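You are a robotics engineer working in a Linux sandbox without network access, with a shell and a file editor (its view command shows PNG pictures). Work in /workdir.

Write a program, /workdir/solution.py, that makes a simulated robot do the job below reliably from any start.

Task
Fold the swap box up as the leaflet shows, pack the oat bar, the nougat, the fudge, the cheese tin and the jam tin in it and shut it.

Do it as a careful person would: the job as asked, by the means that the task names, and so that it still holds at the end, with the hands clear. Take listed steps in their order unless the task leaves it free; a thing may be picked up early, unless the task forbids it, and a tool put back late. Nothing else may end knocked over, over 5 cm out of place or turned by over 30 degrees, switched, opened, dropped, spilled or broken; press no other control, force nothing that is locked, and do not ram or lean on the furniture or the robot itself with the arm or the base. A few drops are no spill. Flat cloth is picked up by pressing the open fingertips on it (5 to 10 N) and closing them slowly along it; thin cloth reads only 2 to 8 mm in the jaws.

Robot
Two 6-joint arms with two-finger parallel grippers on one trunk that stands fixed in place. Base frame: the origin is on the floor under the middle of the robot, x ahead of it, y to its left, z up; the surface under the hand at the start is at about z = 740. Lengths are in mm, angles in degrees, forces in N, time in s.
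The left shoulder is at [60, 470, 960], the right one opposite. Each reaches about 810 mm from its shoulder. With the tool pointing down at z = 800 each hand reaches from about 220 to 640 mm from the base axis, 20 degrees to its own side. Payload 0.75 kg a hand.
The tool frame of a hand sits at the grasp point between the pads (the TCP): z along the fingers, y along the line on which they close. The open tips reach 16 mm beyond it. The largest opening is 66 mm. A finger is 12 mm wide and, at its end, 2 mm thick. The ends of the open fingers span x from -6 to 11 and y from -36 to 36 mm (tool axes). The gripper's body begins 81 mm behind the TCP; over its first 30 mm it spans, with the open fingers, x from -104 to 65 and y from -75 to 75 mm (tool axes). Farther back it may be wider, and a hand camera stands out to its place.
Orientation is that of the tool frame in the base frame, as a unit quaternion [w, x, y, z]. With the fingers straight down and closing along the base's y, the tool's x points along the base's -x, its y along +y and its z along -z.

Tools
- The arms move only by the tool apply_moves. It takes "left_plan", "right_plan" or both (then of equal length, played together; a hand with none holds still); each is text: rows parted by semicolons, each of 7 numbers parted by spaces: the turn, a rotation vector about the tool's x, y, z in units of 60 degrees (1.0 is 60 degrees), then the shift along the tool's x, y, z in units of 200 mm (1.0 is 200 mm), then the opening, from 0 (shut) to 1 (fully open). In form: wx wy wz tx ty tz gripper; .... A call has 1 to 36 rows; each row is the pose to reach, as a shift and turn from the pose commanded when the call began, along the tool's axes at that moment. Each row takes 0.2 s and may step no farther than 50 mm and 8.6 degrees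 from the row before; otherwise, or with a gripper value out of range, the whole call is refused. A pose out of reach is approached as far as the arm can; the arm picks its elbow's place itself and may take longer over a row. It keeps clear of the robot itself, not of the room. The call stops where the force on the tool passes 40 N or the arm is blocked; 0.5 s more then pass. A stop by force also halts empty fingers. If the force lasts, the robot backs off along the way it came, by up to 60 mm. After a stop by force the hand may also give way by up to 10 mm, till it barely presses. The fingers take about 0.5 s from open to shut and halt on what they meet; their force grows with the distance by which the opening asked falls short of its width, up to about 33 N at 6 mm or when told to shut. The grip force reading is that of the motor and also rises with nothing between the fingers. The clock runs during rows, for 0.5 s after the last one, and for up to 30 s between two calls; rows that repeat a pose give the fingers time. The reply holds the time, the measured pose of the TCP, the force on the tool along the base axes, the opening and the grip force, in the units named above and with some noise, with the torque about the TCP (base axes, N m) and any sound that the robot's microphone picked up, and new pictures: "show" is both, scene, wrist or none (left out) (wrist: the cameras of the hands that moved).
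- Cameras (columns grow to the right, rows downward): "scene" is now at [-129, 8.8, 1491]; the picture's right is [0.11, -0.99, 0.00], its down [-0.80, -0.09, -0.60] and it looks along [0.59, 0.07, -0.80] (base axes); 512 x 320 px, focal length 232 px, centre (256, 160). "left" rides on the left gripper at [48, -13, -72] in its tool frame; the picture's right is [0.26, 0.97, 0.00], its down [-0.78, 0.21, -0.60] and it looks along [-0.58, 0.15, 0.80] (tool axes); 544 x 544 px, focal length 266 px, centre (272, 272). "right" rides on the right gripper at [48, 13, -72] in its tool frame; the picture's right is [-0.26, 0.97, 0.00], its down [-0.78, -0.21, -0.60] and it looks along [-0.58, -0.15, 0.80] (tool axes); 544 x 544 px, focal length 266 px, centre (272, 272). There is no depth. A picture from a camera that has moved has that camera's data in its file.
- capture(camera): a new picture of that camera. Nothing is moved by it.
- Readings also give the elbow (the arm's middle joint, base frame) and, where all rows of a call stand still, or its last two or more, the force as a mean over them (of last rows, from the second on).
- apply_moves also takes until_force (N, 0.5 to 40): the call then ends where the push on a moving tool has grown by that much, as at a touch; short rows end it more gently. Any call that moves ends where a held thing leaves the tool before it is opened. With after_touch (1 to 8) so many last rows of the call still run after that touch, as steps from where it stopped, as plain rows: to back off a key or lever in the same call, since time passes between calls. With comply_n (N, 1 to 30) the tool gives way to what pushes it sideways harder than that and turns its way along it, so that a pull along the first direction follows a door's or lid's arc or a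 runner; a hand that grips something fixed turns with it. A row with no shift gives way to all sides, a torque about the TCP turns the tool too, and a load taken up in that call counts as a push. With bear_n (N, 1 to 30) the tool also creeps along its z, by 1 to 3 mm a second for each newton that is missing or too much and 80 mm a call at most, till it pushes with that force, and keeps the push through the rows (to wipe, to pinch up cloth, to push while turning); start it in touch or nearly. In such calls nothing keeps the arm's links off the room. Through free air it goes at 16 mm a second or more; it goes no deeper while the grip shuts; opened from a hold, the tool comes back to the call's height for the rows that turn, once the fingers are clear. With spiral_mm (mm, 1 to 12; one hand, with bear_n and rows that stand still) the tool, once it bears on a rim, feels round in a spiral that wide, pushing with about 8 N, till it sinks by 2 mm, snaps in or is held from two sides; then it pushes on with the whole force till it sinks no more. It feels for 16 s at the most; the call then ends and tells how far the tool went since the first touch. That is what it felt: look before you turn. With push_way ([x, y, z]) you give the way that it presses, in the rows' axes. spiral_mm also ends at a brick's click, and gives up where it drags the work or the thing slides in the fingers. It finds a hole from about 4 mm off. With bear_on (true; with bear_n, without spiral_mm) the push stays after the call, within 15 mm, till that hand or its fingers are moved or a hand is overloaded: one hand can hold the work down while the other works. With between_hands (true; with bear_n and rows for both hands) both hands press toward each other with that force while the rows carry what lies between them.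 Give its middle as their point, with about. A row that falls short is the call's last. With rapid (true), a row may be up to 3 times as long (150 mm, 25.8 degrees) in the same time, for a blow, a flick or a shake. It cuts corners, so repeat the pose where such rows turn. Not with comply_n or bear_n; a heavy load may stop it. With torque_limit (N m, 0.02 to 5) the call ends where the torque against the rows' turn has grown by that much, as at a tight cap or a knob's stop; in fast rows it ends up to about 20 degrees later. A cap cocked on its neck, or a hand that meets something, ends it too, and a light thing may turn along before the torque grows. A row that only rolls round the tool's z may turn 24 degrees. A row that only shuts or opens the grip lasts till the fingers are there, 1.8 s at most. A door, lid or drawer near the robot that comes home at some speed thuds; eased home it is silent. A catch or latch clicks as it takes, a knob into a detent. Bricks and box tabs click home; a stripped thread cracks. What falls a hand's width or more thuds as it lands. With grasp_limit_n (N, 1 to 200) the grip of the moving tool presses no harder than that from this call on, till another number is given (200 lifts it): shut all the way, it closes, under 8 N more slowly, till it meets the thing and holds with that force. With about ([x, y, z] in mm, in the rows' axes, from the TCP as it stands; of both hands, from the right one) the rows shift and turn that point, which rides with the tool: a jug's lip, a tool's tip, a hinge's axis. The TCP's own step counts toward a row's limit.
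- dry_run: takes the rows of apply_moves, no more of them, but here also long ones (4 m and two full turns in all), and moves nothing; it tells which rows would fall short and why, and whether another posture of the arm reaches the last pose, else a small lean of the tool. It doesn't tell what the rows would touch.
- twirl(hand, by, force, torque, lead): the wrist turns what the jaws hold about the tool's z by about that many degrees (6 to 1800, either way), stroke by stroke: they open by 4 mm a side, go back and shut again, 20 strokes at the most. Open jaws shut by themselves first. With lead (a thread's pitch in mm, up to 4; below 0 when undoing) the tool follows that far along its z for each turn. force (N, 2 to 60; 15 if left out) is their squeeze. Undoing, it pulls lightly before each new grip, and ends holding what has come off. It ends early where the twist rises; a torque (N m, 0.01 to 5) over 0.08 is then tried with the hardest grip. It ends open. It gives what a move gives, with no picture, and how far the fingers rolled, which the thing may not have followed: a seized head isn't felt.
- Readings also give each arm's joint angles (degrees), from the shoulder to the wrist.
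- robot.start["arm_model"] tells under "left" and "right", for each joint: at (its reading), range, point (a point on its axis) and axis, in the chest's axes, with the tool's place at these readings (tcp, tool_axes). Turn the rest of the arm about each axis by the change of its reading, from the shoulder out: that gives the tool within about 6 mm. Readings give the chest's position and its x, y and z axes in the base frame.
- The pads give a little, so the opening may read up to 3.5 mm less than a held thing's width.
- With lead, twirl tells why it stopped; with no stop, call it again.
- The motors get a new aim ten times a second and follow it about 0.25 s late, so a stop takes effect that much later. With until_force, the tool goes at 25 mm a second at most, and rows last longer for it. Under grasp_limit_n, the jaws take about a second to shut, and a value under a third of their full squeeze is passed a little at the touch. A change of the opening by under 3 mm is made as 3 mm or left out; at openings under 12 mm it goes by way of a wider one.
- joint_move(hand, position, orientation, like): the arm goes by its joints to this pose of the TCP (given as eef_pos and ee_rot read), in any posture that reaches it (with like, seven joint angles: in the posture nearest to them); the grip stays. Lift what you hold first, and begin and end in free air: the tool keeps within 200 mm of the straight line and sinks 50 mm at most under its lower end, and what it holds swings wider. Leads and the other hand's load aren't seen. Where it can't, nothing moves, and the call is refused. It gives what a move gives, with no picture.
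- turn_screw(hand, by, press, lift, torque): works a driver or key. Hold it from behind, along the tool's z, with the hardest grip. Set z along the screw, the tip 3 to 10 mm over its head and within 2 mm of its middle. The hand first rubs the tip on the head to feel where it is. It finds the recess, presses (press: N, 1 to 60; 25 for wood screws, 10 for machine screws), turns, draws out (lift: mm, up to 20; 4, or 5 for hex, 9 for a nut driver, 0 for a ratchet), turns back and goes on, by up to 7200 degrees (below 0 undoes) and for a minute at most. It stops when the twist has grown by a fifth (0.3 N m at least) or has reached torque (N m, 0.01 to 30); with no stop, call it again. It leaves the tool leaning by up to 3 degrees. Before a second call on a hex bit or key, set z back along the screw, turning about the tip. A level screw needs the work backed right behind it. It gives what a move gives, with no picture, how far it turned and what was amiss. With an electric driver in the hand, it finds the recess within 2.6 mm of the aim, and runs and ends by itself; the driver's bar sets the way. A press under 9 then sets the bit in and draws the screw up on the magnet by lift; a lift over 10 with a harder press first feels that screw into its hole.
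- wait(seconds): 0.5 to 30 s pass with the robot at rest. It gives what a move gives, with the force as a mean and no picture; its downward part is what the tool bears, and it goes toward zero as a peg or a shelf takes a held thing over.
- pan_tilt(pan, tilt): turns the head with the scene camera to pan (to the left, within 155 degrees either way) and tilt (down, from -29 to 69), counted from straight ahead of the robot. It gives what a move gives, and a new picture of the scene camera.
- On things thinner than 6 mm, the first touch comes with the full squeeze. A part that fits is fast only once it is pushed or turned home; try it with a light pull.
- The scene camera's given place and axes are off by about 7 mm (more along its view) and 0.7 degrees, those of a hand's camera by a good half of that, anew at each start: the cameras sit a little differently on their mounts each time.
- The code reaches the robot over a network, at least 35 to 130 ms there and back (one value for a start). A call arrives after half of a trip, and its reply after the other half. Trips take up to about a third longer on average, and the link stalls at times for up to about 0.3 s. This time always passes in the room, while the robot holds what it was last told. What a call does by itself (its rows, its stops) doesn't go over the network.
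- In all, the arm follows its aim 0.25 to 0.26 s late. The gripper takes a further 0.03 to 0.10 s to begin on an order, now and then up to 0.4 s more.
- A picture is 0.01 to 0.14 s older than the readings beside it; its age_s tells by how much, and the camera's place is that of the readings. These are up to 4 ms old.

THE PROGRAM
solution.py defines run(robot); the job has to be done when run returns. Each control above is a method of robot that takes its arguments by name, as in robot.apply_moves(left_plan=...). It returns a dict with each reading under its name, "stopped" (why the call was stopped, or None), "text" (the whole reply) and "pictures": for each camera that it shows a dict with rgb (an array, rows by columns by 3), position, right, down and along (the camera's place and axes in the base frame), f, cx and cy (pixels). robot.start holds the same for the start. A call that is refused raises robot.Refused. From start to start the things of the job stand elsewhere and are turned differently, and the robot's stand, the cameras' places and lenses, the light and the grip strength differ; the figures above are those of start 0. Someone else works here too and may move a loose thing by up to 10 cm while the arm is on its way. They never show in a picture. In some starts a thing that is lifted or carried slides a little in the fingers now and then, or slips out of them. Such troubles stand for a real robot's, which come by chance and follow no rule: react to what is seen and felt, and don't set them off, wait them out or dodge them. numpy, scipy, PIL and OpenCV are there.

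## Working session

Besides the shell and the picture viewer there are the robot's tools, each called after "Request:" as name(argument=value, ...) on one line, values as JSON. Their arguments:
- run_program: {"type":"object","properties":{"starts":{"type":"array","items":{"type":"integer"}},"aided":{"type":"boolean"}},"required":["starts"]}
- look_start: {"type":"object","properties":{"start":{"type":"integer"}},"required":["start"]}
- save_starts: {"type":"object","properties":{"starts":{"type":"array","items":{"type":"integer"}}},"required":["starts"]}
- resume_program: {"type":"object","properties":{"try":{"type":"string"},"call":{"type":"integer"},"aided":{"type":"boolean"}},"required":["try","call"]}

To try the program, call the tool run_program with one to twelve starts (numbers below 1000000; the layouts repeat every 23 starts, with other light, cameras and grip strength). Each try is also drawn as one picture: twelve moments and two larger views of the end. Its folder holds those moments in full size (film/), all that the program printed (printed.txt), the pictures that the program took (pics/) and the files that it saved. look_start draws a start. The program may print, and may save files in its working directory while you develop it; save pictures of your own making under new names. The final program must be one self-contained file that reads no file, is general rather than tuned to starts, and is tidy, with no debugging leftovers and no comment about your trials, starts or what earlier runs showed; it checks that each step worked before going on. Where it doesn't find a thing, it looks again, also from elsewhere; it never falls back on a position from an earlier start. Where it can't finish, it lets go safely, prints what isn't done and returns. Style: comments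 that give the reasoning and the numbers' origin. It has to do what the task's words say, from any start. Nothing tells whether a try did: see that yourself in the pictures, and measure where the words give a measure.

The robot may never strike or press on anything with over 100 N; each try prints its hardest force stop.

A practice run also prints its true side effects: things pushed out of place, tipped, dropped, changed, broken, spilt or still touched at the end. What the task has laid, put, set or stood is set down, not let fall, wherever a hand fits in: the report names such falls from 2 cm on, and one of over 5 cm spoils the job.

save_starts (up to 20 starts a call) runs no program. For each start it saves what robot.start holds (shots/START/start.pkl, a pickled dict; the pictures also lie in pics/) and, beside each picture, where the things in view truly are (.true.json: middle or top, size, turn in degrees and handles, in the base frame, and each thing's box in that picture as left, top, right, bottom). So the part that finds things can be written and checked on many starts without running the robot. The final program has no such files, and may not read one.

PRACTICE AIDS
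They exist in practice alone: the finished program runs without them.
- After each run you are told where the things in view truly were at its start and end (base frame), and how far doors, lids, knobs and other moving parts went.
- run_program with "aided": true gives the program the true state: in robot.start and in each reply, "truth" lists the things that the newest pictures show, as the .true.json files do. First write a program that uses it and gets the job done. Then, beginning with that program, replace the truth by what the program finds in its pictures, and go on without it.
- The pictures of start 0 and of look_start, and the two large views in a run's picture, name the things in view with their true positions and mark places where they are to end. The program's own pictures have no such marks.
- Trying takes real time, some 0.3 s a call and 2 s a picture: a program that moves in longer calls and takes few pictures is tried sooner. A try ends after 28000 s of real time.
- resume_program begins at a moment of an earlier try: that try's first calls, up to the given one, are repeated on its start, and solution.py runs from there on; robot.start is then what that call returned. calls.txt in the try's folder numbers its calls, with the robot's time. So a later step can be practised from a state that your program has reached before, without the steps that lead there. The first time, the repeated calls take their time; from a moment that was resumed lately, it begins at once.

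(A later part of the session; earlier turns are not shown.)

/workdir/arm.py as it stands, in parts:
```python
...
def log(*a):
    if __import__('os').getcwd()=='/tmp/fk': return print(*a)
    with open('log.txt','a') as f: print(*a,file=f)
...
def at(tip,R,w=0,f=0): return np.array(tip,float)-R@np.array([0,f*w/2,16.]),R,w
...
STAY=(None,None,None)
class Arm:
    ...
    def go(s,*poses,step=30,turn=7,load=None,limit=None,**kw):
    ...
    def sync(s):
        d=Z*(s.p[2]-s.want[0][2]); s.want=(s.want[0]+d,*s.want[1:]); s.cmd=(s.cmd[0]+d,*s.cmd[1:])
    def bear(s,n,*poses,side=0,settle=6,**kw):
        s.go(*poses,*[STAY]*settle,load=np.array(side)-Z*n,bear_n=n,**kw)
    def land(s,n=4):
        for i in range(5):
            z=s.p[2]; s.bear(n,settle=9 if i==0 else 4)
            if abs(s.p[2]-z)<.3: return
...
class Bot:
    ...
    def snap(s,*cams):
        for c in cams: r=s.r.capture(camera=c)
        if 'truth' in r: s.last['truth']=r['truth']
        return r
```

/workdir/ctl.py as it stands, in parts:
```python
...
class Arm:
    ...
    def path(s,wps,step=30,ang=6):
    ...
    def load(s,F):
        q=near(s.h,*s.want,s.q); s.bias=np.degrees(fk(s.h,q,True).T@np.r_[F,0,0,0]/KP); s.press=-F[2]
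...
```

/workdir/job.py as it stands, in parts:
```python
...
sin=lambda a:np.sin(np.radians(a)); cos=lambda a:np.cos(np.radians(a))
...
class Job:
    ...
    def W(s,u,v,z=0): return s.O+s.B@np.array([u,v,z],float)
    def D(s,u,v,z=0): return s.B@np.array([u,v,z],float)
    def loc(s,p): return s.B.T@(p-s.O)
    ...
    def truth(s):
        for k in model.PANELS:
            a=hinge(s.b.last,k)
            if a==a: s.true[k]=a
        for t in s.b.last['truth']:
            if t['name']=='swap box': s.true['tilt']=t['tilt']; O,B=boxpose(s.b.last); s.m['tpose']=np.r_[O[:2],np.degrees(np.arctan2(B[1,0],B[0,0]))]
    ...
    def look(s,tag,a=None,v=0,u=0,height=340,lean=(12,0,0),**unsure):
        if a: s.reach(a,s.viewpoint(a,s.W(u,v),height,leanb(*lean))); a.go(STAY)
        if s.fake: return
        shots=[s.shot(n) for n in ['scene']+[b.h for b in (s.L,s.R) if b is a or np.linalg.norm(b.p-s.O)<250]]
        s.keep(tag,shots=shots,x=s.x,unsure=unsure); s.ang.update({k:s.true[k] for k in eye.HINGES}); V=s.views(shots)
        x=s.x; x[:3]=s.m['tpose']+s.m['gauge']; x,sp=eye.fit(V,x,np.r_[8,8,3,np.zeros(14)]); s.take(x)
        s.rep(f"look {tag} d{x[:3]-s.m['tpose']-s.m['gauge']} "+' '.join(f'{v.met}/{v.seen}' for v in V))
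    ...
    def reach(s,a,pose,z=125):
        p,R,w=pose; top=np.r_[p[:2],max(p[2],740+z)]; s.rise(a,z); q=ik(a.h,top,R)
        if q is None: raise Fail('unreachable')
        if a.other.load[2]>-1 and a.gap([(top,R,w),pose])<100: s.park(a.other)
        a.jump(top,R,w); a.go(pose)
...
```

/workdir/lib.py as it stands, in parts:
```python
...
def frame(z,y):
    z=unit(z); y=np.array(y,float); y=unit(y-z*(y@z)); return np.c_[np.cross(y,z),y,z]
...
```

Request:
run_program(starts=[2,3,4,11], aided=true)

```text
start 2: the program ran to its end; ended at 218 s after 160 calls; force stops 0; side effects: swap box is still touched; picture: runs/070_start2/film.png
truly, at the start (base frame, mm): swap box middle [411.0, 85.0, 741.0], turned -2.0 degrees; oat bar middle [289.0, -210.0, 749.0], turned -102.0 degrees; swap box inside top [411.0, 87.0, 743.0], turned -2.0 degrees; nougat middle [416.0, -238.0, 749.0], turned -116.0 degrees; fudge middle [505.0, -202.0, 748.0], turned -102.0 degrees; cheese tin middle [319.0, -335.0, 749.0], turned -100.0 degrees; jam tin middle [585.0, -281.0, 749.0], turned -76.0 degrees; swap box left side middle [285.0, 90.0, 741.0], turned to 0.0 degrees (shut 90.0, open 0.0); swap box front wall middle [407.0, -31.0, 741.0], turned to -0.0 degrees (shut 90.0, open 0.0); swap box left front ear middle [281.0, -28.0, 741.0], turned to -0.0 degrees (shut 90.0, open 0.0); swap box wall top middle [406.0, -59.0, 741.0], turned to -0.0 degrees (shut 90.0, open 0.0); swap box inner wall middle [405.0, -86.0, 741.0], turned to 0.0 degrees (shut 90.0, open 0.0); swap box left back ear middle [289.0, 205.0, 741.0], turned to 0.0 degrees (shut 90.0, open 0.0); swap box back wall middle [415.0, 201.0, 741.0], turned to -0.0 degrees (shut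 90.0, open 0.0); swap box right side middle [537.0, 81.0, 741.0], turned to 0.0 degrees (shut 90.0, open 0.0); swap box right front ear middle [533.0, -37.0, 741.0], turned to -0.0 degrees (shut 90.0, open 0.0)
truly, at the end (base frame, mm): swap box middle [411.0, 149.0, 741.0], turned -10.0 degrees; oat bar middle [289.0, -210.0, 749.0], turned -102.0 degrees; swap box inside top [411.0, 151.0, 743.0], turned -10.0 degrees; nougat middle [416.0, -238.0, 749.0], turned -116.0 degrees; fudge middle [505.0, -202.0, 748.0], turned -102.0 degrees; cheese tin middle [319.0, -335.0, 749.0], turned -100.0 degrees; jam tin middle [585.0, -281.0, 749.0], turned -76.0 degrees; swap box front wall middle [390.0, 35.0, 742.0], turned to 0.2 degrees (shut 90.0, open 0.0); swap box wall top middle [385.0, 7.0, 742.0], turned to -0.0 degrees (shut 90.0, open 0.0); swap box inner wall middle [380.0, -19.0, 742.0], turned to -0.0 degrees (shut 90.0, open 0.0); swap box left front ear middle [266.0, 56.0, 742.0], turned to 0.1 degrees (shut 90.0, open 0.0); swap box left side middle [287.0, 172.0, 741.0], turned to 0.0 degrees (shut 90.0, open 0.0); swap box right side middle [535.0, 127.0, 742.0], turned to 0.2 degrees (shut 90.0, open 0.0); swap box back wall middle [431.0, 264.0, 741.0], turned to 0.0 degrees (shut 90.0, open 0.0); swap box left back ear middle [307.0, 286.0, 742.0], turned to 0.0 degrees (shut 90.0, open 0.0); swap box right back ear middle [555.0, 241.0, 742.0], turned to 0.0 degrees (shut 90.0, open 0.0)
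truly, parts that move: swap box left side turns from 90 (shut) to 0 (open) degrees: 0 at the start, 0 to 0.3 on the way, 0 at the end; swap box front wall turns from 90 (shut) to 0 (open) degrees: -0 at the start, -0 to 0.2 on the way, 0.2 at the end; swap box left front ear turns from 90 (shut) to 0 (open) degrees: -0 at the start, -0 to 0.1 on the way, 0.1 at the end; swap box wall top turns from 90 (shut) to 0 (open) degrees: -0 at the start, -0 to -0 on the way, -0 at the end; swap box inner wall turns from 90 (shut) to 0 (open) degrees: 0 at the start, 0 to 0 on the way, -0 at the end; swap box left back ear turns from 90 (shut) to 0 (open) degrees: 0 at the start, 0 to 0 on the way, 0 at the end; swap box back wall turns from 90 (shut) to 0 (open) degrees: -0 at the start, -0 to -0 on the way, 0 at the end; swap box right side turns from 90 (shut) to 0 (open) degrees: 0 at the start, 0 to 0.3 on the way, 0.2 at the end
FAIL 3 lift @ 117
{}

start 3: the program ran to its end; ended at 264 s after 215 calls; force stops 0; side effects: swap box is still touched; picture: runs/070_start3/film.png
truly, at the start (base frame, mm): swap box middle [367.0, 98.0, 741.0], turned 4.0 degrees; oat bar middle [361.0, -179.0, 749.0], turned -107.0 degrees; swap box inside top [367.0, 100.0, 743.0], turned 4.0 degrees; nougat middle [462.0, -176.0, 749.0], turned -98.0 degrees; fudge middle [536.0, -118.0, 748.0], turned -63.0 degrees; cheese tin middle [328.0, -335.0, 749.0], turned -85.0 degrees; jam tin middle [451.0, -337.0, 749.0], turned -95.0 degrees; swap box front wall middle [375.0, -18.0, 741.0], turned to -0.0 degrees (shut 90.0, open 0.0); swap box wall top middle [377.0, -46.0, 741.0], turned to -0.0 degrees (shut 90.0, open 0.0); swap box left side middle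 [241.0, 89.0, 741.0], turned to 0.0 degrees (shut 90.0, open 0.0); swap box inner wall middle [379.0, -73.0, 741.0], turned to 0.0 degrees (shut 90.0, open 0.0); swap box left front ear middle [250.0, -28.0, 741.0], turned to -0.0 degrees (shut 90.0, open 0.0); swap box right side middle [493.0, 107.0, 741.0], turned to 0.0 degrees (shut 90.0, open 0.0); swap box right front ear middle [501.0, -10.0, 741.0], turned to -0.0 degrees (shut 90.0, open 0.0); swap box back wall middle [359.0, 214.0, 741.0], turned to -0.0 degrees (shut 90.0, open 0.0); swap box left back ear middle [233.0, 205.0, 741.0], turned to 0.0 degrees (shut 90.0, open 0.0)
truly, at the end (base frame, mm): swap box middle [418.0, 135.0, 741.0], turned -9.0 degrees; oat bar middle [361.0, -179.0, 749.0], turned -107.0 degrees; swap box inside top [418.0, 136.0, 743.0], turned -9.0 degrees; nougat middle [462.0, -176.0, 749.0], turned -98.0 degrees; fudge middle [536.0, -118.0, 748.0], turned -63.0 degrees; cheese tin middle [328.0, -335.0, 749.0], turned -85.0 degrees; jam tin middle [451.0, -337.0, 749.0], turned -95.0 degrees; swap box front wall middle [401.0, 20.0, 742.0], turned to 0.2 degrees (shut 90.0, open 0.0); swap box wall top middle [397.0, -8.0, 742.0], turned to -0.0 degrees (shut 90.0, open 0.0); swap box inner wall middle [393.0, -35.0, 742.0], turned to -0.0 degrees (shut 90.0, open 0.0); swap box left front ear middle [276.0, 37.0, 742.0], turned to 0.0 degrees (shut 90.0, open 0.0); swap box right front ear middle [525.0, 0.0, 742.0], turned to 0.0 degrees (shut 90.0, open 0.0); swap box left side middle [293.0, 153.0, 741.0], turned to 0.0 degrees (shut 90.0, open 0.0); swap box right side middle [543.0, 116.0, 742.0], turned to 0.3 degrees (shut 90.0, open 0.0); swap box back wall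 middle [436.0, 250.0, 741.0], turned to 0.0 degrees (shut 90.0, open 0.0); swap box left back ear middle [311.0, 268.0, 742.0], turned to 0.0 degrees (shut 90.0, open 0.0)
truly, parts that move: swap box front wall turns from 90 (shut) to 0 (open) degrees: -0 at the start, -0 to 0.3 on the way, 0.2 at the end; swap box wall top turns from 90 (shut) to 0 (open) degrees: -0 at the start, -0 to -0 on the way, -0 at the end; swap box left side turns from 90 (shut) to 0 (open) degrees: 0 at the start, 0 to 0.3 on the way, 0 at the end; swap box inner wall turns from 90 (shut) to 0 (open) degrees: 0 at the start, 0 to 0 on the way, -0 at the end; swap box left front ear turns from 90 (shut) to 0 (open) degrees: -0 at the start, -0 to 0.1 on the way, 0 at the end; swap box right side turns from 90 (shut) to 0 (open) degrees: 0 at the start, 0 to 0.3 on the way, 0.3 at the end; swap box right front ear turns from 90 (shut) to 0 (open) degrees: -0 at the start, -0 to -0 on the way, 0 at the end; swap box back wall turns from 90 (shut) to 0 (open) degrees: -0 at the start, -0.1 to -0 on the way, 0 at the end
FAIL 3 lift @ 155
{}

start 4: the program ran to its end; ended at 125 s after 81 calls; force stops 1, the hardest at 40 N; side effects: swap box is still touched; swap box lid is still touched; picture: runs/070_start4/film.png
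truly, at the start (base frame, mm): swap box middle [432.0, 105.0, 741.0], turned 14.0 degrees; oat bar middle [253.0, -235.0, 749.0], turned -55.0 degrees; swap box inside top [432.0, 107.0, 743.0], turned 14.0 degrees; nougat middle [372.0, -191.0, 749.0], turned -74.0 degrees; fudge middle [449.0, -206.0, 748.0], turned -70.0 degrees; cheese tin middle [276.0, -332.0, 749.0], turned -109.0 degrees; jam tin middle [510.0, -330.0, 749.0], turned -74.0 degrees; swap box left side middle [310.0, 75.0, 741.0], turned to 0.0 degrees (shut 90.0, open 0.0); swap box left front ear middle [339.0, -39.0, 741.0], turned to -0.0 degrees (shut 90.0, open 0.0); swap box front wall middle [461.0, -7.0, 741.0], turned to -0.0 degrees (shut 90.0, open 0.0); swap box wall top middle [467.0, -34.0, 741.0], turned to -0.0 degrees (shut 90.0, open 0.0); swap box left back ear middle [282.0, 187.0, 741.0], turned to 0.0 degrees (shut 90.0, open 0.0); swap box inner wall middle [474.0, -61.0, 741.0], turned to 0.0 degrees (shut 90.0, open 0.0); swap box back wall middle [404.0, 218.0, 741.0], turned to -0.0 degrees (shut 90.0, open 0.0); swap box right side middle [554.0, 136.0, 741.0], turned to 0.0 degrees (shut 90.0, open 0.0); swap box right front ear middle [583.0, 22.0, 741.0], turned to -0.0 degrees (shut 90.0, open 0.0)
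truly, at the end (base frame, mm): swap box middle [402.0, 133.0, 741.0], turned 9.0 degrees; oat bar middle [253.0, -235.0, 749.0], turned -55.0 degrees; swap box inside top [402.0, 135.0, 743.0], turned 9.0 degrees; nougat middle [372.0, -191.0, 749.0], turned -74.0 degrees; fudge middle [449.0, -206.0, 748.0], turned -70.0 degrees; cheese tin middle [276.0, -332.0, 749.0], turned -109.0 degrees; swap box front wall middle [420.0, 18.0, 742.0], turned to 0.1 degrees (shut 90.0, open 0.0); swap box back wall middle [384.0, 248.0, 741.0], turned to -0.0 degrees (shut 90.0, open 0.0); swap box lid middle [367.0, 358.0, 741.0], turned to 0.0 degrees (shut 90.0, open 0.0); swap box wall top middle [424.0, -10.0, 742.0], turned to 0.0 degrees (shut 90.0, open 0.0); swap box inner wall middle [428.0, -37.0, 742.0], turned to 0.0 degrees (shut 90.0, open 0.0); swap box left lid wing middle [252.0, 343.0, 742.0], turned to 0.3 degrees (shut 90.0, open 0.0); swap box left front ear middle [295.0, -2.0, 742.0], turned to 0.0 degrees (shut 90.0, open 0.0); swap box left back ear middle [260.0, 228.0, 742.0], turned to 0.2 degrees (shut 90.0, open 0.0); swap box right lid wing middle [482.0, 379.0, 742.0], turned to 0.3 degrees (shut 90.0, open 0.0); swap box left side middle [277.0, 114.0, 742.0], turned to 0.3 degrees (shut 90.0, open 0.0)
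truly, parts that move: swap box left side turns from 90 (shut) to 0 (open) degrees: 0 at the start, 0 to 0.3 on the way, 0.3 at the end; swap box left front ear turns from 90 (shut) to 0 (open) degrees: -0 at the start, -0 to -0 on the way, 0 at the end; swap box front wall turns from 90 (shut) to 0 (open) degrees: -0 at the start, -0 to 0.1 on the way, 0.1 at the end; swap box wall top turns from 90 (shut) to 0 (open) degrees: -0 at the start, -0 to -0 on the way, 0 at the end; swap box left back ear turns from 90 (shut) to 0 (open) degrees: 0 at the start, 0 to 0.3 on the way, 0.2 at the end; swap box inner wall turns from 90 (shut) to 0 (open) degrees: 0 at the start, 0 to 0 on the way, 0 at the end; swap box back wall turns from 90 (shut) to 0 (open) degrees: -0 at the start, -0 to -0 on the way, -0 at the end; swap box right side turns from 90 (shut) to 0 (open) degrees: 0 at the start, 0 to 0.3 on the way, 0.3 at the end
FAIL 2 stopped @ 58
{}

start 11: the program ran to its end; ended at 222 s after 162 calls; force stops 1, the hardest at 40 N; side effects: none; picture: runs/070_start11/film.png
truly, at the start (base frame, mm): swap box middle [384.0, 97.0, 741.0], turned 32.0 degrees; oat bar middle [256.0, -239.0, 749.0], turned -86.0 degrees; swap box inside top [383.0, 98.0, 743.0], turned 32.0 degrees; nougat middle [423.0, -178.0, 749.0], turned -78.0 degrees; fudge middle [504.0, -129.0, 748.0], turned -76.0 degrees; cheese tin middle [292.0, -355.0, 749.0], turned -76.0 degrees; jam tin middle [400.0, -337.0, 749.0], turned -53.0 degrees; swap box left side middle [276.0, 31.0, 741.0], turned to 0.0 degrees (shut 90.0, open 0.0); swap box front wall middle [444.0, -2.0, 741.0], turned to -0.0 degrees (shut 90.0, open 0.0); swap box left front ear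 middle [338.0, -69.0, 741.0], turned to -0.0 degrees (shut 90.0, open 0.0); swap box wall top middle [459.0, -26.0, 741.0], turned to -0.0 degrees (shut 90.0, open 0.0); swap box inner wall middle [473.0, -49.0, 741.0], turned to -0.0 degrees (shut 90.0, open 0.0); swap box back wall middle [323.0, 196.0, 741.0], turned to -0.0 degrees (shut 90.0, open 0.0); swap box left back ear middle [216.0, 129.0, 741.0], turned to 0.0 degrees (shut 90.0, open 0.0); swap box right side middle [491.0, 163.0, 741.0], turned to 0.0 degrees (shut 90.0, open 0.0); swap box right front ear middle [552.0, 63.0, 741.0], turned to -0.0 degrees (shut 90.0, open 0.0)
truly, at the end (base frame, mm): swap box middle [424.0, 133.0, 742.0], turned -14.0 degrees; oat bar middle [256.0, -239.0, 749.0], turned -86.0 degrees; swap box inside top [424.0, 134.0, 743.0], turned -14.0 degrees; nougat middle [423.0, -178.0, 749.0], turned -78.0 degrees; fudge middle [504.0, -129.0, 748.0], turned -76.0 degrees; cheese tin middle [292.0, -355.0, 749.0], turned -76.0 degrees; jam tin middle [400.0, -337.0, 749.0], turned -53.0 degrees; swap box left side middle [301.0, 163.0, 744.0], turned to 5.3 degrees (shut 90.0, open 0.0); swap box front wall middle [396.0, 20.0, 742.0], turned to 0.5 degrees (shut 90.0, open 0.0); swap box wall top middle [389.0, -7.0, 742.0], turned to -0.0 degrees (shut 90.0, open 0.0); swap box inner wall middle [382.0, -34.0, 742.0], turned to -0.0 degrees (shut 90.0, open 0.0); swap box left front ear middle [273.0, 49.0, 744.0], turned to 0.2 degrees (shut 90.0, open 0.0); swap box left back ear middle [330.0, 276.0, 744.0], turned to 0.3 degrees (shut 90.0, open 0.0); swap box right front ear middle [518.0, -12.0, 742.0], turned to 0.4 degrees (shut 90.0, open 0.0); swap box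 right side middle [546.0, 102.0, 742.0], turned to 0.4 degrees (shut 90.0, open 0.0); swap box back wall middle [452.0, 246.0, 742.0], turned to -0.0 degrees (shut 90.0, open 0.0)
truly, parts that move: swap box left side turns from 90 (shut) to 0 (open) degrees: 0 at the start, 0 to 19.5 on the way, 5.3 at the end; swap box front wall turns from 90 (shut) to 0 (open) degrees: -0 at the start, -0 to 0.5 on the way, 0.5 at the end; swap box left front ear turns from 90 (shut) to 0 (open) degrees: -0 at the start, -0 to 0.2 on the way, 0.2 at the end; swap box wall top turns from 90 (shut) to 0 (open) degrees: -0 at the start, -0 to -0 on the way, -0 at the end; swap box inner wall turns from 90 (shut) to 0 (open) degrees: -0 at the start, -0 to -0 on the way, -0 at the end; swap box back wall turns from 90 (shut) to 0 (open) degrees: -0 at the start, -0 to -0 on the way, -0 at the end; swap box left back ear turns from 90 (shut) to 0 (open) degrees: 0 at the start, 0 to 0.4 on the way, 0.3 at the end; swap box right side turns from 90 (shut) to 0 (open) degrees: 0 at the start, 0 to 0.4 on the way, 0.4 at the end
FAIL 3 stopped @ 117
{'Ls': 20}
```

```bash
cd /workdir; tail -n 60 runs/070_start{2,3}/log.txt | cut -c1-260
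```

```text
==> runs/070_start2/log.txt <==
cal [417.6  77.5  -2.4] [411.   85.3  -1.9] ['210/211', '182/182', '146/146', '119/119', '101/101', '29/29', '63/63', '39/39', '156/156', '40/40', '86/86', '183/184', '88/88', '167/167', '134/134', '91/91', '40/40'] [-0.9  4.8 -7.9  0.4 -0.6  0.2] [-0.4  0.3 -
== 1 @ 36
#41 look held d[0.3 0.3 0.3] 172/173 45/46  box [412  87  -2] 
#45 look shifted d[0.7 0.7 0.2] 163/164 45/46  box [400 146  -3] 
== 2 @ 45
#49 look pre d[1.  1.3 0.3] 165/166 128/129 45/46  box [400 146  -3] 
#57 Ls N12 [53.9 -0.1  1. ] [49.4 -0.5  1. ] [49.2  0.1  0.9] [ 16.1 -11.6  22.4] e[28 14  2] F[ 2  1 -6] w66 box [410 145  -6] 
#58 top [ 4.1 -6.7 29.1] e[17  8  1] F[-4  2 -1] w66 box [410 145  -6] 
#65 look lifted d[1.2 1.1 0.3] 163/164 136/137 47/48  box [411 147  -6] 
#73 look shifted d[0.5 0.6 0.1] 171/171 46/47  box [404 150  -7] 
#76 look pre d[1.1 1.1 0.1] 158/158 130/133 46/47  box [404 150  -7] 
#84 Ls N12 [54.7  0.9  1.2] [49.8  1.3  0.8] [49.7  0.3  0.7] [20.9 -8.  25. ] e[24 11  5] F[ 0  0 -7] w66 box [406 149  -7] 
#85 top [ 9.5 -3.2 31.4] e[13  4  3] F[-4  3 -1] w66 box [406 149  -7] 
#92 look lifted d[1.  1.  0.3] 157/157 135/137 47/48  box [407 151  -7] 
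#98 look shifted d[0.7 0.8 0.2] 164/164 47/48  box [404 148  -8] 
#101 look pre d[1.1 1.5 0.2] 155/155 131/136 47/48  box [404 148  -8] 
#109 Ls N12 [55.6 -3.2  0.8] [49.9 -5.4  0.7] [49.2 -0.8  0.8] [ 22.6 -11.8  25.8] e[21 14  6] F[ 0 -1 -6] w66 box [410 147 -10] 
#110 top [ 7.8 -8.1 32.2] e[14  9  4] F[-6  3  1] w66 box [410 147 -10] 
#117 look lifted d[1.1 1.3 0.2] 154/154 133/137 49/50  box [411 149 -10] 
FAIL 3 lift

==> runs/070_start3/log.txt <==
cal [364.8 101.5   4. ] [367.3  98.3   4.1] ['156/157', '155/155', '98/98', '74/74', '85/85', '14/14', '69/69', '22/22', '96/96', '12/12', '59/60', '158/160', '74/74', '129/129', '123/123', '79/79', '34/34'] [-5.2 -2.8  6.9  0.1 -0.4 -0.3] [-1.   0.2 -0.1  3.3
== 1 @ 36
#41 look held d[ 0.4  0.2 -0.2] 122/123 38/47  box [368 100   4] 
#49 look shifted d[2.7 0.7 0.2] 178/179 35/38  box [412 136   9] 
#55 look shifted d[ 2.7  0.6 -0.1] 178/179 35/37  box [412 137   9] 
#62 look turned d[2.3 0.6 0.2] 168/169 7/7 36/43  box [421 137   5] 
#63 look turned d[2.3 0.6 0.2] 164/165 10/12 39/42  box [425 136   3] 
#64 look turned d[2.3 0.6 0.2] 165/166 12/13 39/42  box [428 136   2] 
== 2 @ 68
#76 look shifted d[1.5 0.7 0. ] 167/168 39/39 37/42  box [412 140   0] 
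#82 look shifted d[1.4 0.6 0.2] 168/169 40/40 38/42  box [413 138   0] 
#85 look pre d[1.9 1.1 0.2] 178/179 115/115 38/44  box [413 138   0] 
#93 Ls N12 [55.5  0.1 -0. ] [49.3  0.5 -0. ] [49.1  0.   0.1] [ 13.9 -11.1  23.9] e[30 14  4] F[ 2  1 -4] w66 box [420 137  -2] 
#94 top [ 4.7 -5.4 29.2] e[17  7  2] F[-2  3 -1] w66 box [420 137  -2] 
#101 look lifted d[2.2 1.  0.3] 160/161 131/131 38/41  box [422 139  -2] 
#109 look shifted d[2.8 1.  0.3] 171/172 37/44  box [412 136  -3] 
#112 look pre d[2.2 1.2 0.2] 161/162 121/121 38/45  box [412 136  -3] 
#120 Ls N12 [56.8  2.   0. ] [49.4 -0.8 -0.1] [49.  -0.2 -0. ] [ 15.4 -10.3  25.6] e[28 13  6] F[ 0  0 -7] w66 box [420 134  -6] 
#121 top [ 6.3 -5.2 31.1] e[15  7  4] F[-3  2 -1] w66 box [420 134  -6] 
#128 look lifted d[2.1 0.9 0.2] 154/155 137/137 40/42  box [420 135  -6] 
#136 look shifted d[2.7 0.6 0. ] 160/160 39/46  box [411 136  -6] 
#139 look pre d[2.1 0.9 0. ] 156/157 128/128 40/46  box [411 136  -6] 
#147 Ls N12 [55.1  0.   0.1] [49.3 -0.2 -0. ] [49. -0.  0.] [18.  -9.8 25.7] e[26 12  7] F[ 1 -2 -6] w66 box [418 134  -9] 
#148 top [ 7.4 -5.6 31.3] e[14  7  4] F[-2  2  0] w66 box [418 134  -9] 
#155 look lifted d[2.  0.9 0.2] 149/149 132/132 41/46  box [418 135  -9] 
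FAIL 3 lift
```

```bash
cd /workdir; grep -v look runs/070_start11/log.txt | cut -c1-200 | tail -8;  tail -4 runs/070_start4/log.txt | cut -c1-200; cp solution.py full.py; python3 cn.py 70 85 2>/dev/null; cat > cn.py <<'EOF'
import pickle,sys,glob
"""cn.py run_start call|=stage [done]"""
r,st=sys.argv[1].split('_'); d='runs/%03d_start%s'%(int(r),st); H=pickle.load(open(d+'/state.pkl','rb'))
k=min(k for k in H if H[k]['mem'].get('done',0)>=int(sys.argv[2][1:])) if sys.argv[2][0]=='=' else int(sys.argv[2]); t=H[k]['t']
L=[l.split() for l in open(d+'/calls.txt') if l[0].isdigit()]
print(d,k,min((l for l in L if l[3]!='capture'),key=lambda l:abs(float(l[1])-t)))
open('resume.txt','w').write('/workdir/'+d+' '+' '.join(sys.argv[3:]))
EOF
python3 cn.py 70_3 85; cat > solution.py <<'EOF'
import sys,os; sys.path.insert(0,'/workdir')
from job import *
def run(robot):
    s=Job(robot); H,G=s.L,s.R
    for N,lean,tilt,v in [(12,15,9,-22),(8,0,9,-22),(8,0,5,-22)]:
        s.look('pre',H); length=49; f=1
        n=s.D(-1,0); t=np.cross(n,Z); h=s.W(-101.5,v)
        t=t*np.sign(t@(h-[60,470*SIDE[H.h],0]))
        R=rot(np.cross(Z,n),tilt)@frame(t*sin(lean)-Z*cos(lean),n*f)
        def T(d,z): return at(h+n*d+Z*z,R,66,f)
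        def tip(): p=H.tip(f)-h; return np.array([p@n,p@t,p[2]])
        def rep(tag): s.b.snap('left'); s.truth(); log(tag,tip(),(H.F@np.c_[n,t,Z]).round(),s.loc(G.tip()),s.true['Ls'],s.m['tpose'])
        s.reach(H,T(length+6,12)); H.land(3); z=tip()[2]; rep('landed')
        G.bear(20,side=n*3,settle=3,bear_on=True)
        H.bear(5,T(length-1,z),side=-n*8,step=1.5,settle=4); b=tip(); h=h+t*b[1]; rep('met')
        H.go(T(b[0]-1,b[2]),STAY,load=-n*N-Z*3); c=tip(); d=c[0]; h=h+t*c[1]; z=c[2]; rep('pushed')
        H.go(T(d,z),load=-n*N); rep('unloaded')
        for dz in (.3,.6,1,2,3,5,8): H.go(T(d,z+dz)); rep(dz)
        H.go(T(length+10,12),load=0,step=8); H.go(T(length+10,60)); H.sync()
        G.bear(17,(G.p,None,None),settle=2,bear_on=True)
EOF
```

```text
WARN LIMIT 65 right [  47.2   68.3   41.9   32.2   45.2 -105.6]
WARN LIMIT 66 right [  47.2   69.1   42.8   31.8   45.5 -105.6]
WARN LIMIT 67 right [  47.2   68.3   41.9   32.2   45.2 -105.6]
#89 Ls N12 [55.1  0.9  0.6] [47.5 -3.1  0.5] [47.3 -0.3  0.6] [39.5 -6.6 14.3] e[ 3  7 -6] F[-10  -1 -11] w66 box [421 137  -9] Ls=16
#90 top [ 6.2 -8.3 27.8] e[14 10  0] F[-2  2 -3] w66 box [425 136  -9] Ls=3
#116 Ls N12 [54.2  1.9  0.5] [48.4 -0.5  0.4] [48.1 -0.1  0.4] [42.5 -3.  14.8] e[ 1  4 -6] F[-10  -1 -11] w66 box [415 138 -12] Ls=20
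  ! 117 stopped in row 4 (right hand): the force on the tool passed its limit at 40 N (the readings are from after the stop); the commanded pose is now the me
FAIL 3 stopped
#47 look shifted d[-0.1 -0.4 -0. ] 154/156 47/48  box [400 140  11] 
#51 look shifted d[-0.  -0.6 -0.1] 151/153 48/49  box [396 134  11] 
  ! 58 stopped in row 4 (left hand): the force on the tool passed its limit at 40 N (the readings are from after the stop); the commanded pose is now the mea
FAIL 2 stopped
runs/070_start2 ['117', '170.4', 's', 'apply_moves']
runs/070_start3 85 ['123', '159.6', 's', 'apply_moves']
```

Request:
resume_program(try="070_start3", call=123, aided=true)

```text
start 3: the program ran to its end; ended at 245 s after 108 calls; force stops 0; side effects: swap box is still touched; picture: runs/071_start3/film.png
truly, at the start (base frame, mm): swap box middle [367.0, 98.0, 741.0], turned 4.0 degrees; oat bar middle [361.0, -179.0, 749.0], turned -107.0 degrees; swap box inside top [367.0, 100.0, 743.0], turned 4.0 degrees; nougat middle [462.0, -176.0, 749.0], turned -98.0 degrees; fudge middle [536.0, -118.0, 748.0], turned -63.0 degrees; cheese tin middle [328.0, -335.0, 749.0], turned -85.0 degrees; jam tin middle [451.0, -337.0, 749.0], turned -95.0 degrees; swap box front wall middle [375.0, -18.0, 741.0], turned to -0.0 degrees (shut 90.0, open 0.0); swap box wall top middle [377.0, -46.0, 741.0], turned to -0.0 degrees (shut 90.0, open 0.0); swap box left side middle [241.0, 89.0, 741.0], turned to 0.0 degrees (shut 90.0, open 0.0); swap box inner wall middle [379.0, -73.0, 741.0], turned to 0.0 degrees (shut 90.0, open 0.0); swap box left front ear middle [250.0, -28.0, 741.0], turned to -0.0 degrees (shut 90.0, open 0.0); swap box right side middle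 [493.0, 107.0, 741.0], turned to 0.0 degrees (shut 90.0, open 0.0); swap box right front ear middle [501.0, -10.0, 741.0], turned to -0.0 degrees (shut 90.0, open 0.0); swap box back wall middle [359.0, 214.0, 741.0], turned to -0.0 degrees (shut 90.0, open 0.0); swap box left back ear middle [233.0, 205.0, 741.0], turned to 0.0 degrees (shut 90.0, open 0.0)
truly, at the end (base frame, mm): swap box middle [422.0, 140.0, 741.0], turned -2.0 degrees; oat bar middle [361.0, -179.0, 749.0], turned -107.0 degrees; nougat middle [462.0, -176.0, 749.0], turned -98.0 degrees; fudge middle [536.0, -118.0, 748.0], turned -63.0 degrees; cheese tin middle [328.0, -335.0, 749.0], turned -85.0 degrees; jam tin middle [451.0, -337.0, 749.0], turned -95.0 degrees; swap box front wall middle [418.0, 24.0, 742.0], turned to 0.1 degrees (shut 90.0, open 0.0); swap box wall top middle [417.0, -4.0, 742.0], turned to -0.0 degrees (shut 90.0, open 0.0); swap box left side middle [296.0, 145.0, 742.0], turned to 0.2 degrees (shut 90.0, open 0.0); swap box inner wall middle [416.0, -31.0, 742.0], turned to -0.0 degrees (shut 90.0, open 0.0); swap box left front ear middle [292.0, 28.0, 742.0], turned to 0.0 degrees (shut 90.0, open 0.0); swap box right front ear middle [544.0, 18.0, 742.0], turned to 0.0 degrees (shut 90.0, open 0.0); swap box right side middle [548.0, 135.0, 742.0], turned to 0.3 degrees (shut 90.0, open 0.0); swap box left back ear middle [301.0, 261.0, 742.0], turned to 0.0 degrees (shut 90.0, open 0.0); swap box back wall middle [427.0, 256.0, 741.0], turned to 0.0 degrees (shut 90.0, open 0.0); swap box right back ear middle [553.0, 251.0, 742.0], turned to 0.0 degrees (shut 90.0, open 0.0)
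truly, parts that move: swap box front wall turns from 90 (shut) to 0 (open) degrees: -0 at the start, -0 to 0.2 on the way, 0.1 at the end; swap box wall top turns from 90 (shut) to 0 (open) degrees: -0 at the start, -0 to -0 on the way, -0 at the end; swap box left side turns from 90 (shut) to 0 (open) degrees: 0 at the start, 0 to 7.1 on the way, 0.2 at the end; swap box inner wall turns from 90 (shut) to 0 (open) degrees: 0 at the start, 0 to 0 on the way, -0 at the end; swap box left front ear turns from 90 (shut) to 0 (open) degrees: -0 at the start, -0 to 0.1 on the way, 0 at the end; swap box right side turns from 90 (shut) to 0 (open) degrees: 0 at the start, 0 to 0.3 on the way, 0.3 at the end; swap box right front ear turns from 90 (shut) to 0 (open) degrees: -0 at the start, -0 to -0 on the way, 0 at the end; swap box back wall turns from 90 (shut) to 0 (open) degrees: -0 at the start, -0.1 to -0 on the way, 0 at the end
```

```bash
cd /workdir; cat runs/071*/log.txt | cut -c1-200
```

```text
#88 look pre d[2.  1.1 0.2] 169/170 112/112 39/42  box [413 138   0] 
landed [55.8 -0.2  0.1] [-1.  1.  4.] [ -5.5 -64.3   7.2] 0.3 [413.2 138.2   0. ]
met [49.5  0.  -0. ] [14. -4.  8.] [ -5.4 -64.1   6.9] 0.2 [413.2 138.2   0. ]
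pushed [47.9 -0.   0.2] [12.  1.  3.] [ -4.4 -64.4   6.7] 0.3 [414.6 138.2  -0.5]
unloaded [47.2 -0.6  0.2] [ 9.  4. -3.] [ -3.9 -64.5   6.7] 0.3 [415.8 138.   -0.6]
0.3 [45.6 -1.8  0.2] [ 9.  5. -4.] [ -3.1 -64.8   7. ] 0.3 [417.2 137.6  -1.3]
0.6 [44.4 -2.7  0.2] [ 7.  4. -5.] [ -2.  -65.2   7. ] 0.3 [419.  137.4  -1.9]
1 [43.8 -3.4  0.3] [ 7.  5. -6.] [ -1.6 -65.3   7. ] 0.4 [419.4 137.4  -2.1]
2 [43.7 -3.3  0.3] [ 7.  6. -8.] [ -1.5 -65.3   7. ] 0.6 [419.6 137.4  -2.1]
3 [43.7 -3.4  0.5] [ 7.  6. -9.] [ -1.5 -65.3   7. ] 0.8 [419.6 137.4  -2.1]
5 [43.6 -3.5  2.8] [ 7.  6. -9.] [ -1.5 -65.3   7. ] 3.5 [419.6 137.4  -2.1]
8 [43.3 -3.3  5.8] [  6.   6. -10.] [ -1.4 -65.3   7. ] 7.1 [419.6 137.4  -2.1]
#110 look pre d[2.  0.9 0.1] 169/170 126/126 39/40  box [421 139  -2] 
landed [56.3  0.7 -0.9] [ 2. -4.  7.] [ -5.8 -64.8   7.3] 0.1 [421.2 139.2  -2.1]
met [49.5  0.  -0.9] [13. -6.  7.] [ -5.9 -64.6   7. ] 0.0 [421.  139.2  -2.1]
pushed [49.4  0.  -0.9] [14. -8.  6.] [ -5.9 -64.6   7. ] 0.0 [421.  139.2  -2.1]
unloaded [49.3  0.1 -0.9] [7. 1. 8.] [ -5.8 -64.6   7. ] -0.0 [421.  139.2  -2.1]
0.3 [49.3 -0.  -0.9] [ 9. -1.  4.] [ -5.8 -64.6   7. ] 0.0 [421.2 139.2  -2.1]
0.6 [49.3 -0.  -0.9] [ 9. -1. -1.] [ -5.8 -64.5   7. ] 0.0 [421.4 139.2  -2.2]
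1 [49.5 -0.  -0.6] [ 8.  1. -4.] [ -5.8 -64.4   7. ] 0.3 [421.4 139.2  -2.2]
2 [49.4 -0.  -0.4] [ 5.  3. -8.] [ -5.8 -64.5   7. ] 0.6 [421.4 139.2  -2.2]
3 [49.4 -0.4  0.8] [ 7.  1. -8.] [ -5.8 -64.5   7. ] 1.7 [421.4 139.2  -2.2]
5 [49.5 -0.3  2.6] [ 6.  1. -8.] [ -5.7 -64.4   7. ] 3.8 [421.4 139.2  -2.2]
8 [49.1 -0.4  4.9] [ 6.  2. -9.] [ -5.7 -64.4   7. ] 6.7 [421.4 139.2  -2.2]
#132 look pre d[2.3 1.1 0.2] 174/175 119/119 38/39  box [422 140  -2] 
landed [54.8  0.5 -0.8] [0. 0. 5.] [ -5.6 -64.8   7.3] 0.1 [421.6 139.8  -2.2]
met [49.6  0.  -1.2] [14. -6. 10.] [ -5.5 -64.4   7.2] 0.0 [421.6 139.8  -2.2]
pushed [49.5 -0.  -1.1] [14. -5.  8.] [ -5.4 -64.4   7.1] 0.0 [421.6 139.8  -2.2]
unloaded [49.5 -0.  -1.1] [ 9. -0.  5.] [ -5.4 -64.5   7.1] 0.0 [421.6 139.8  -2.2]
0.3 [49.5  0.  -1.1] [10. -1.  2.] [ -5.4 -64.4   7.1] 0.0 [421.8 139.8  -2.2]
0.6 [49.5  0.1 -1. ] [ 8.  2. -1.] [ -5.4 -64.4   7.1] 0.1 [421.8 139.8  -2.2]
1 [49.5 -0.  -1. ] [ 3.  7. -4.] [ -5.4 -64.4   7.2] 0.0 [422.2 139.8  -2.2]
2 [49.2  0.1  0.1] [ 2.  8. -7.] [ -5.3 -64.4   7.2] 1.2 [422.4 139.8  -2.2]
3 [49.1  0.1  0.5] [ 3.  6. -7.] [ -5.3 -64.4   7.2] 1.8 [422.4 140.   -2.2]
5 [49.1 -0.1  1.5] [ 5.  5. -8.] [ -5.3 -64.4   7.2] 2.8 [422.4 140.   -2.2]
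8 [49.  -0.4  4.2] [ 3.  6. -8.] [ -5.3 -64.4   7.2] 6.0 [422.4 140.   -2.2]
```

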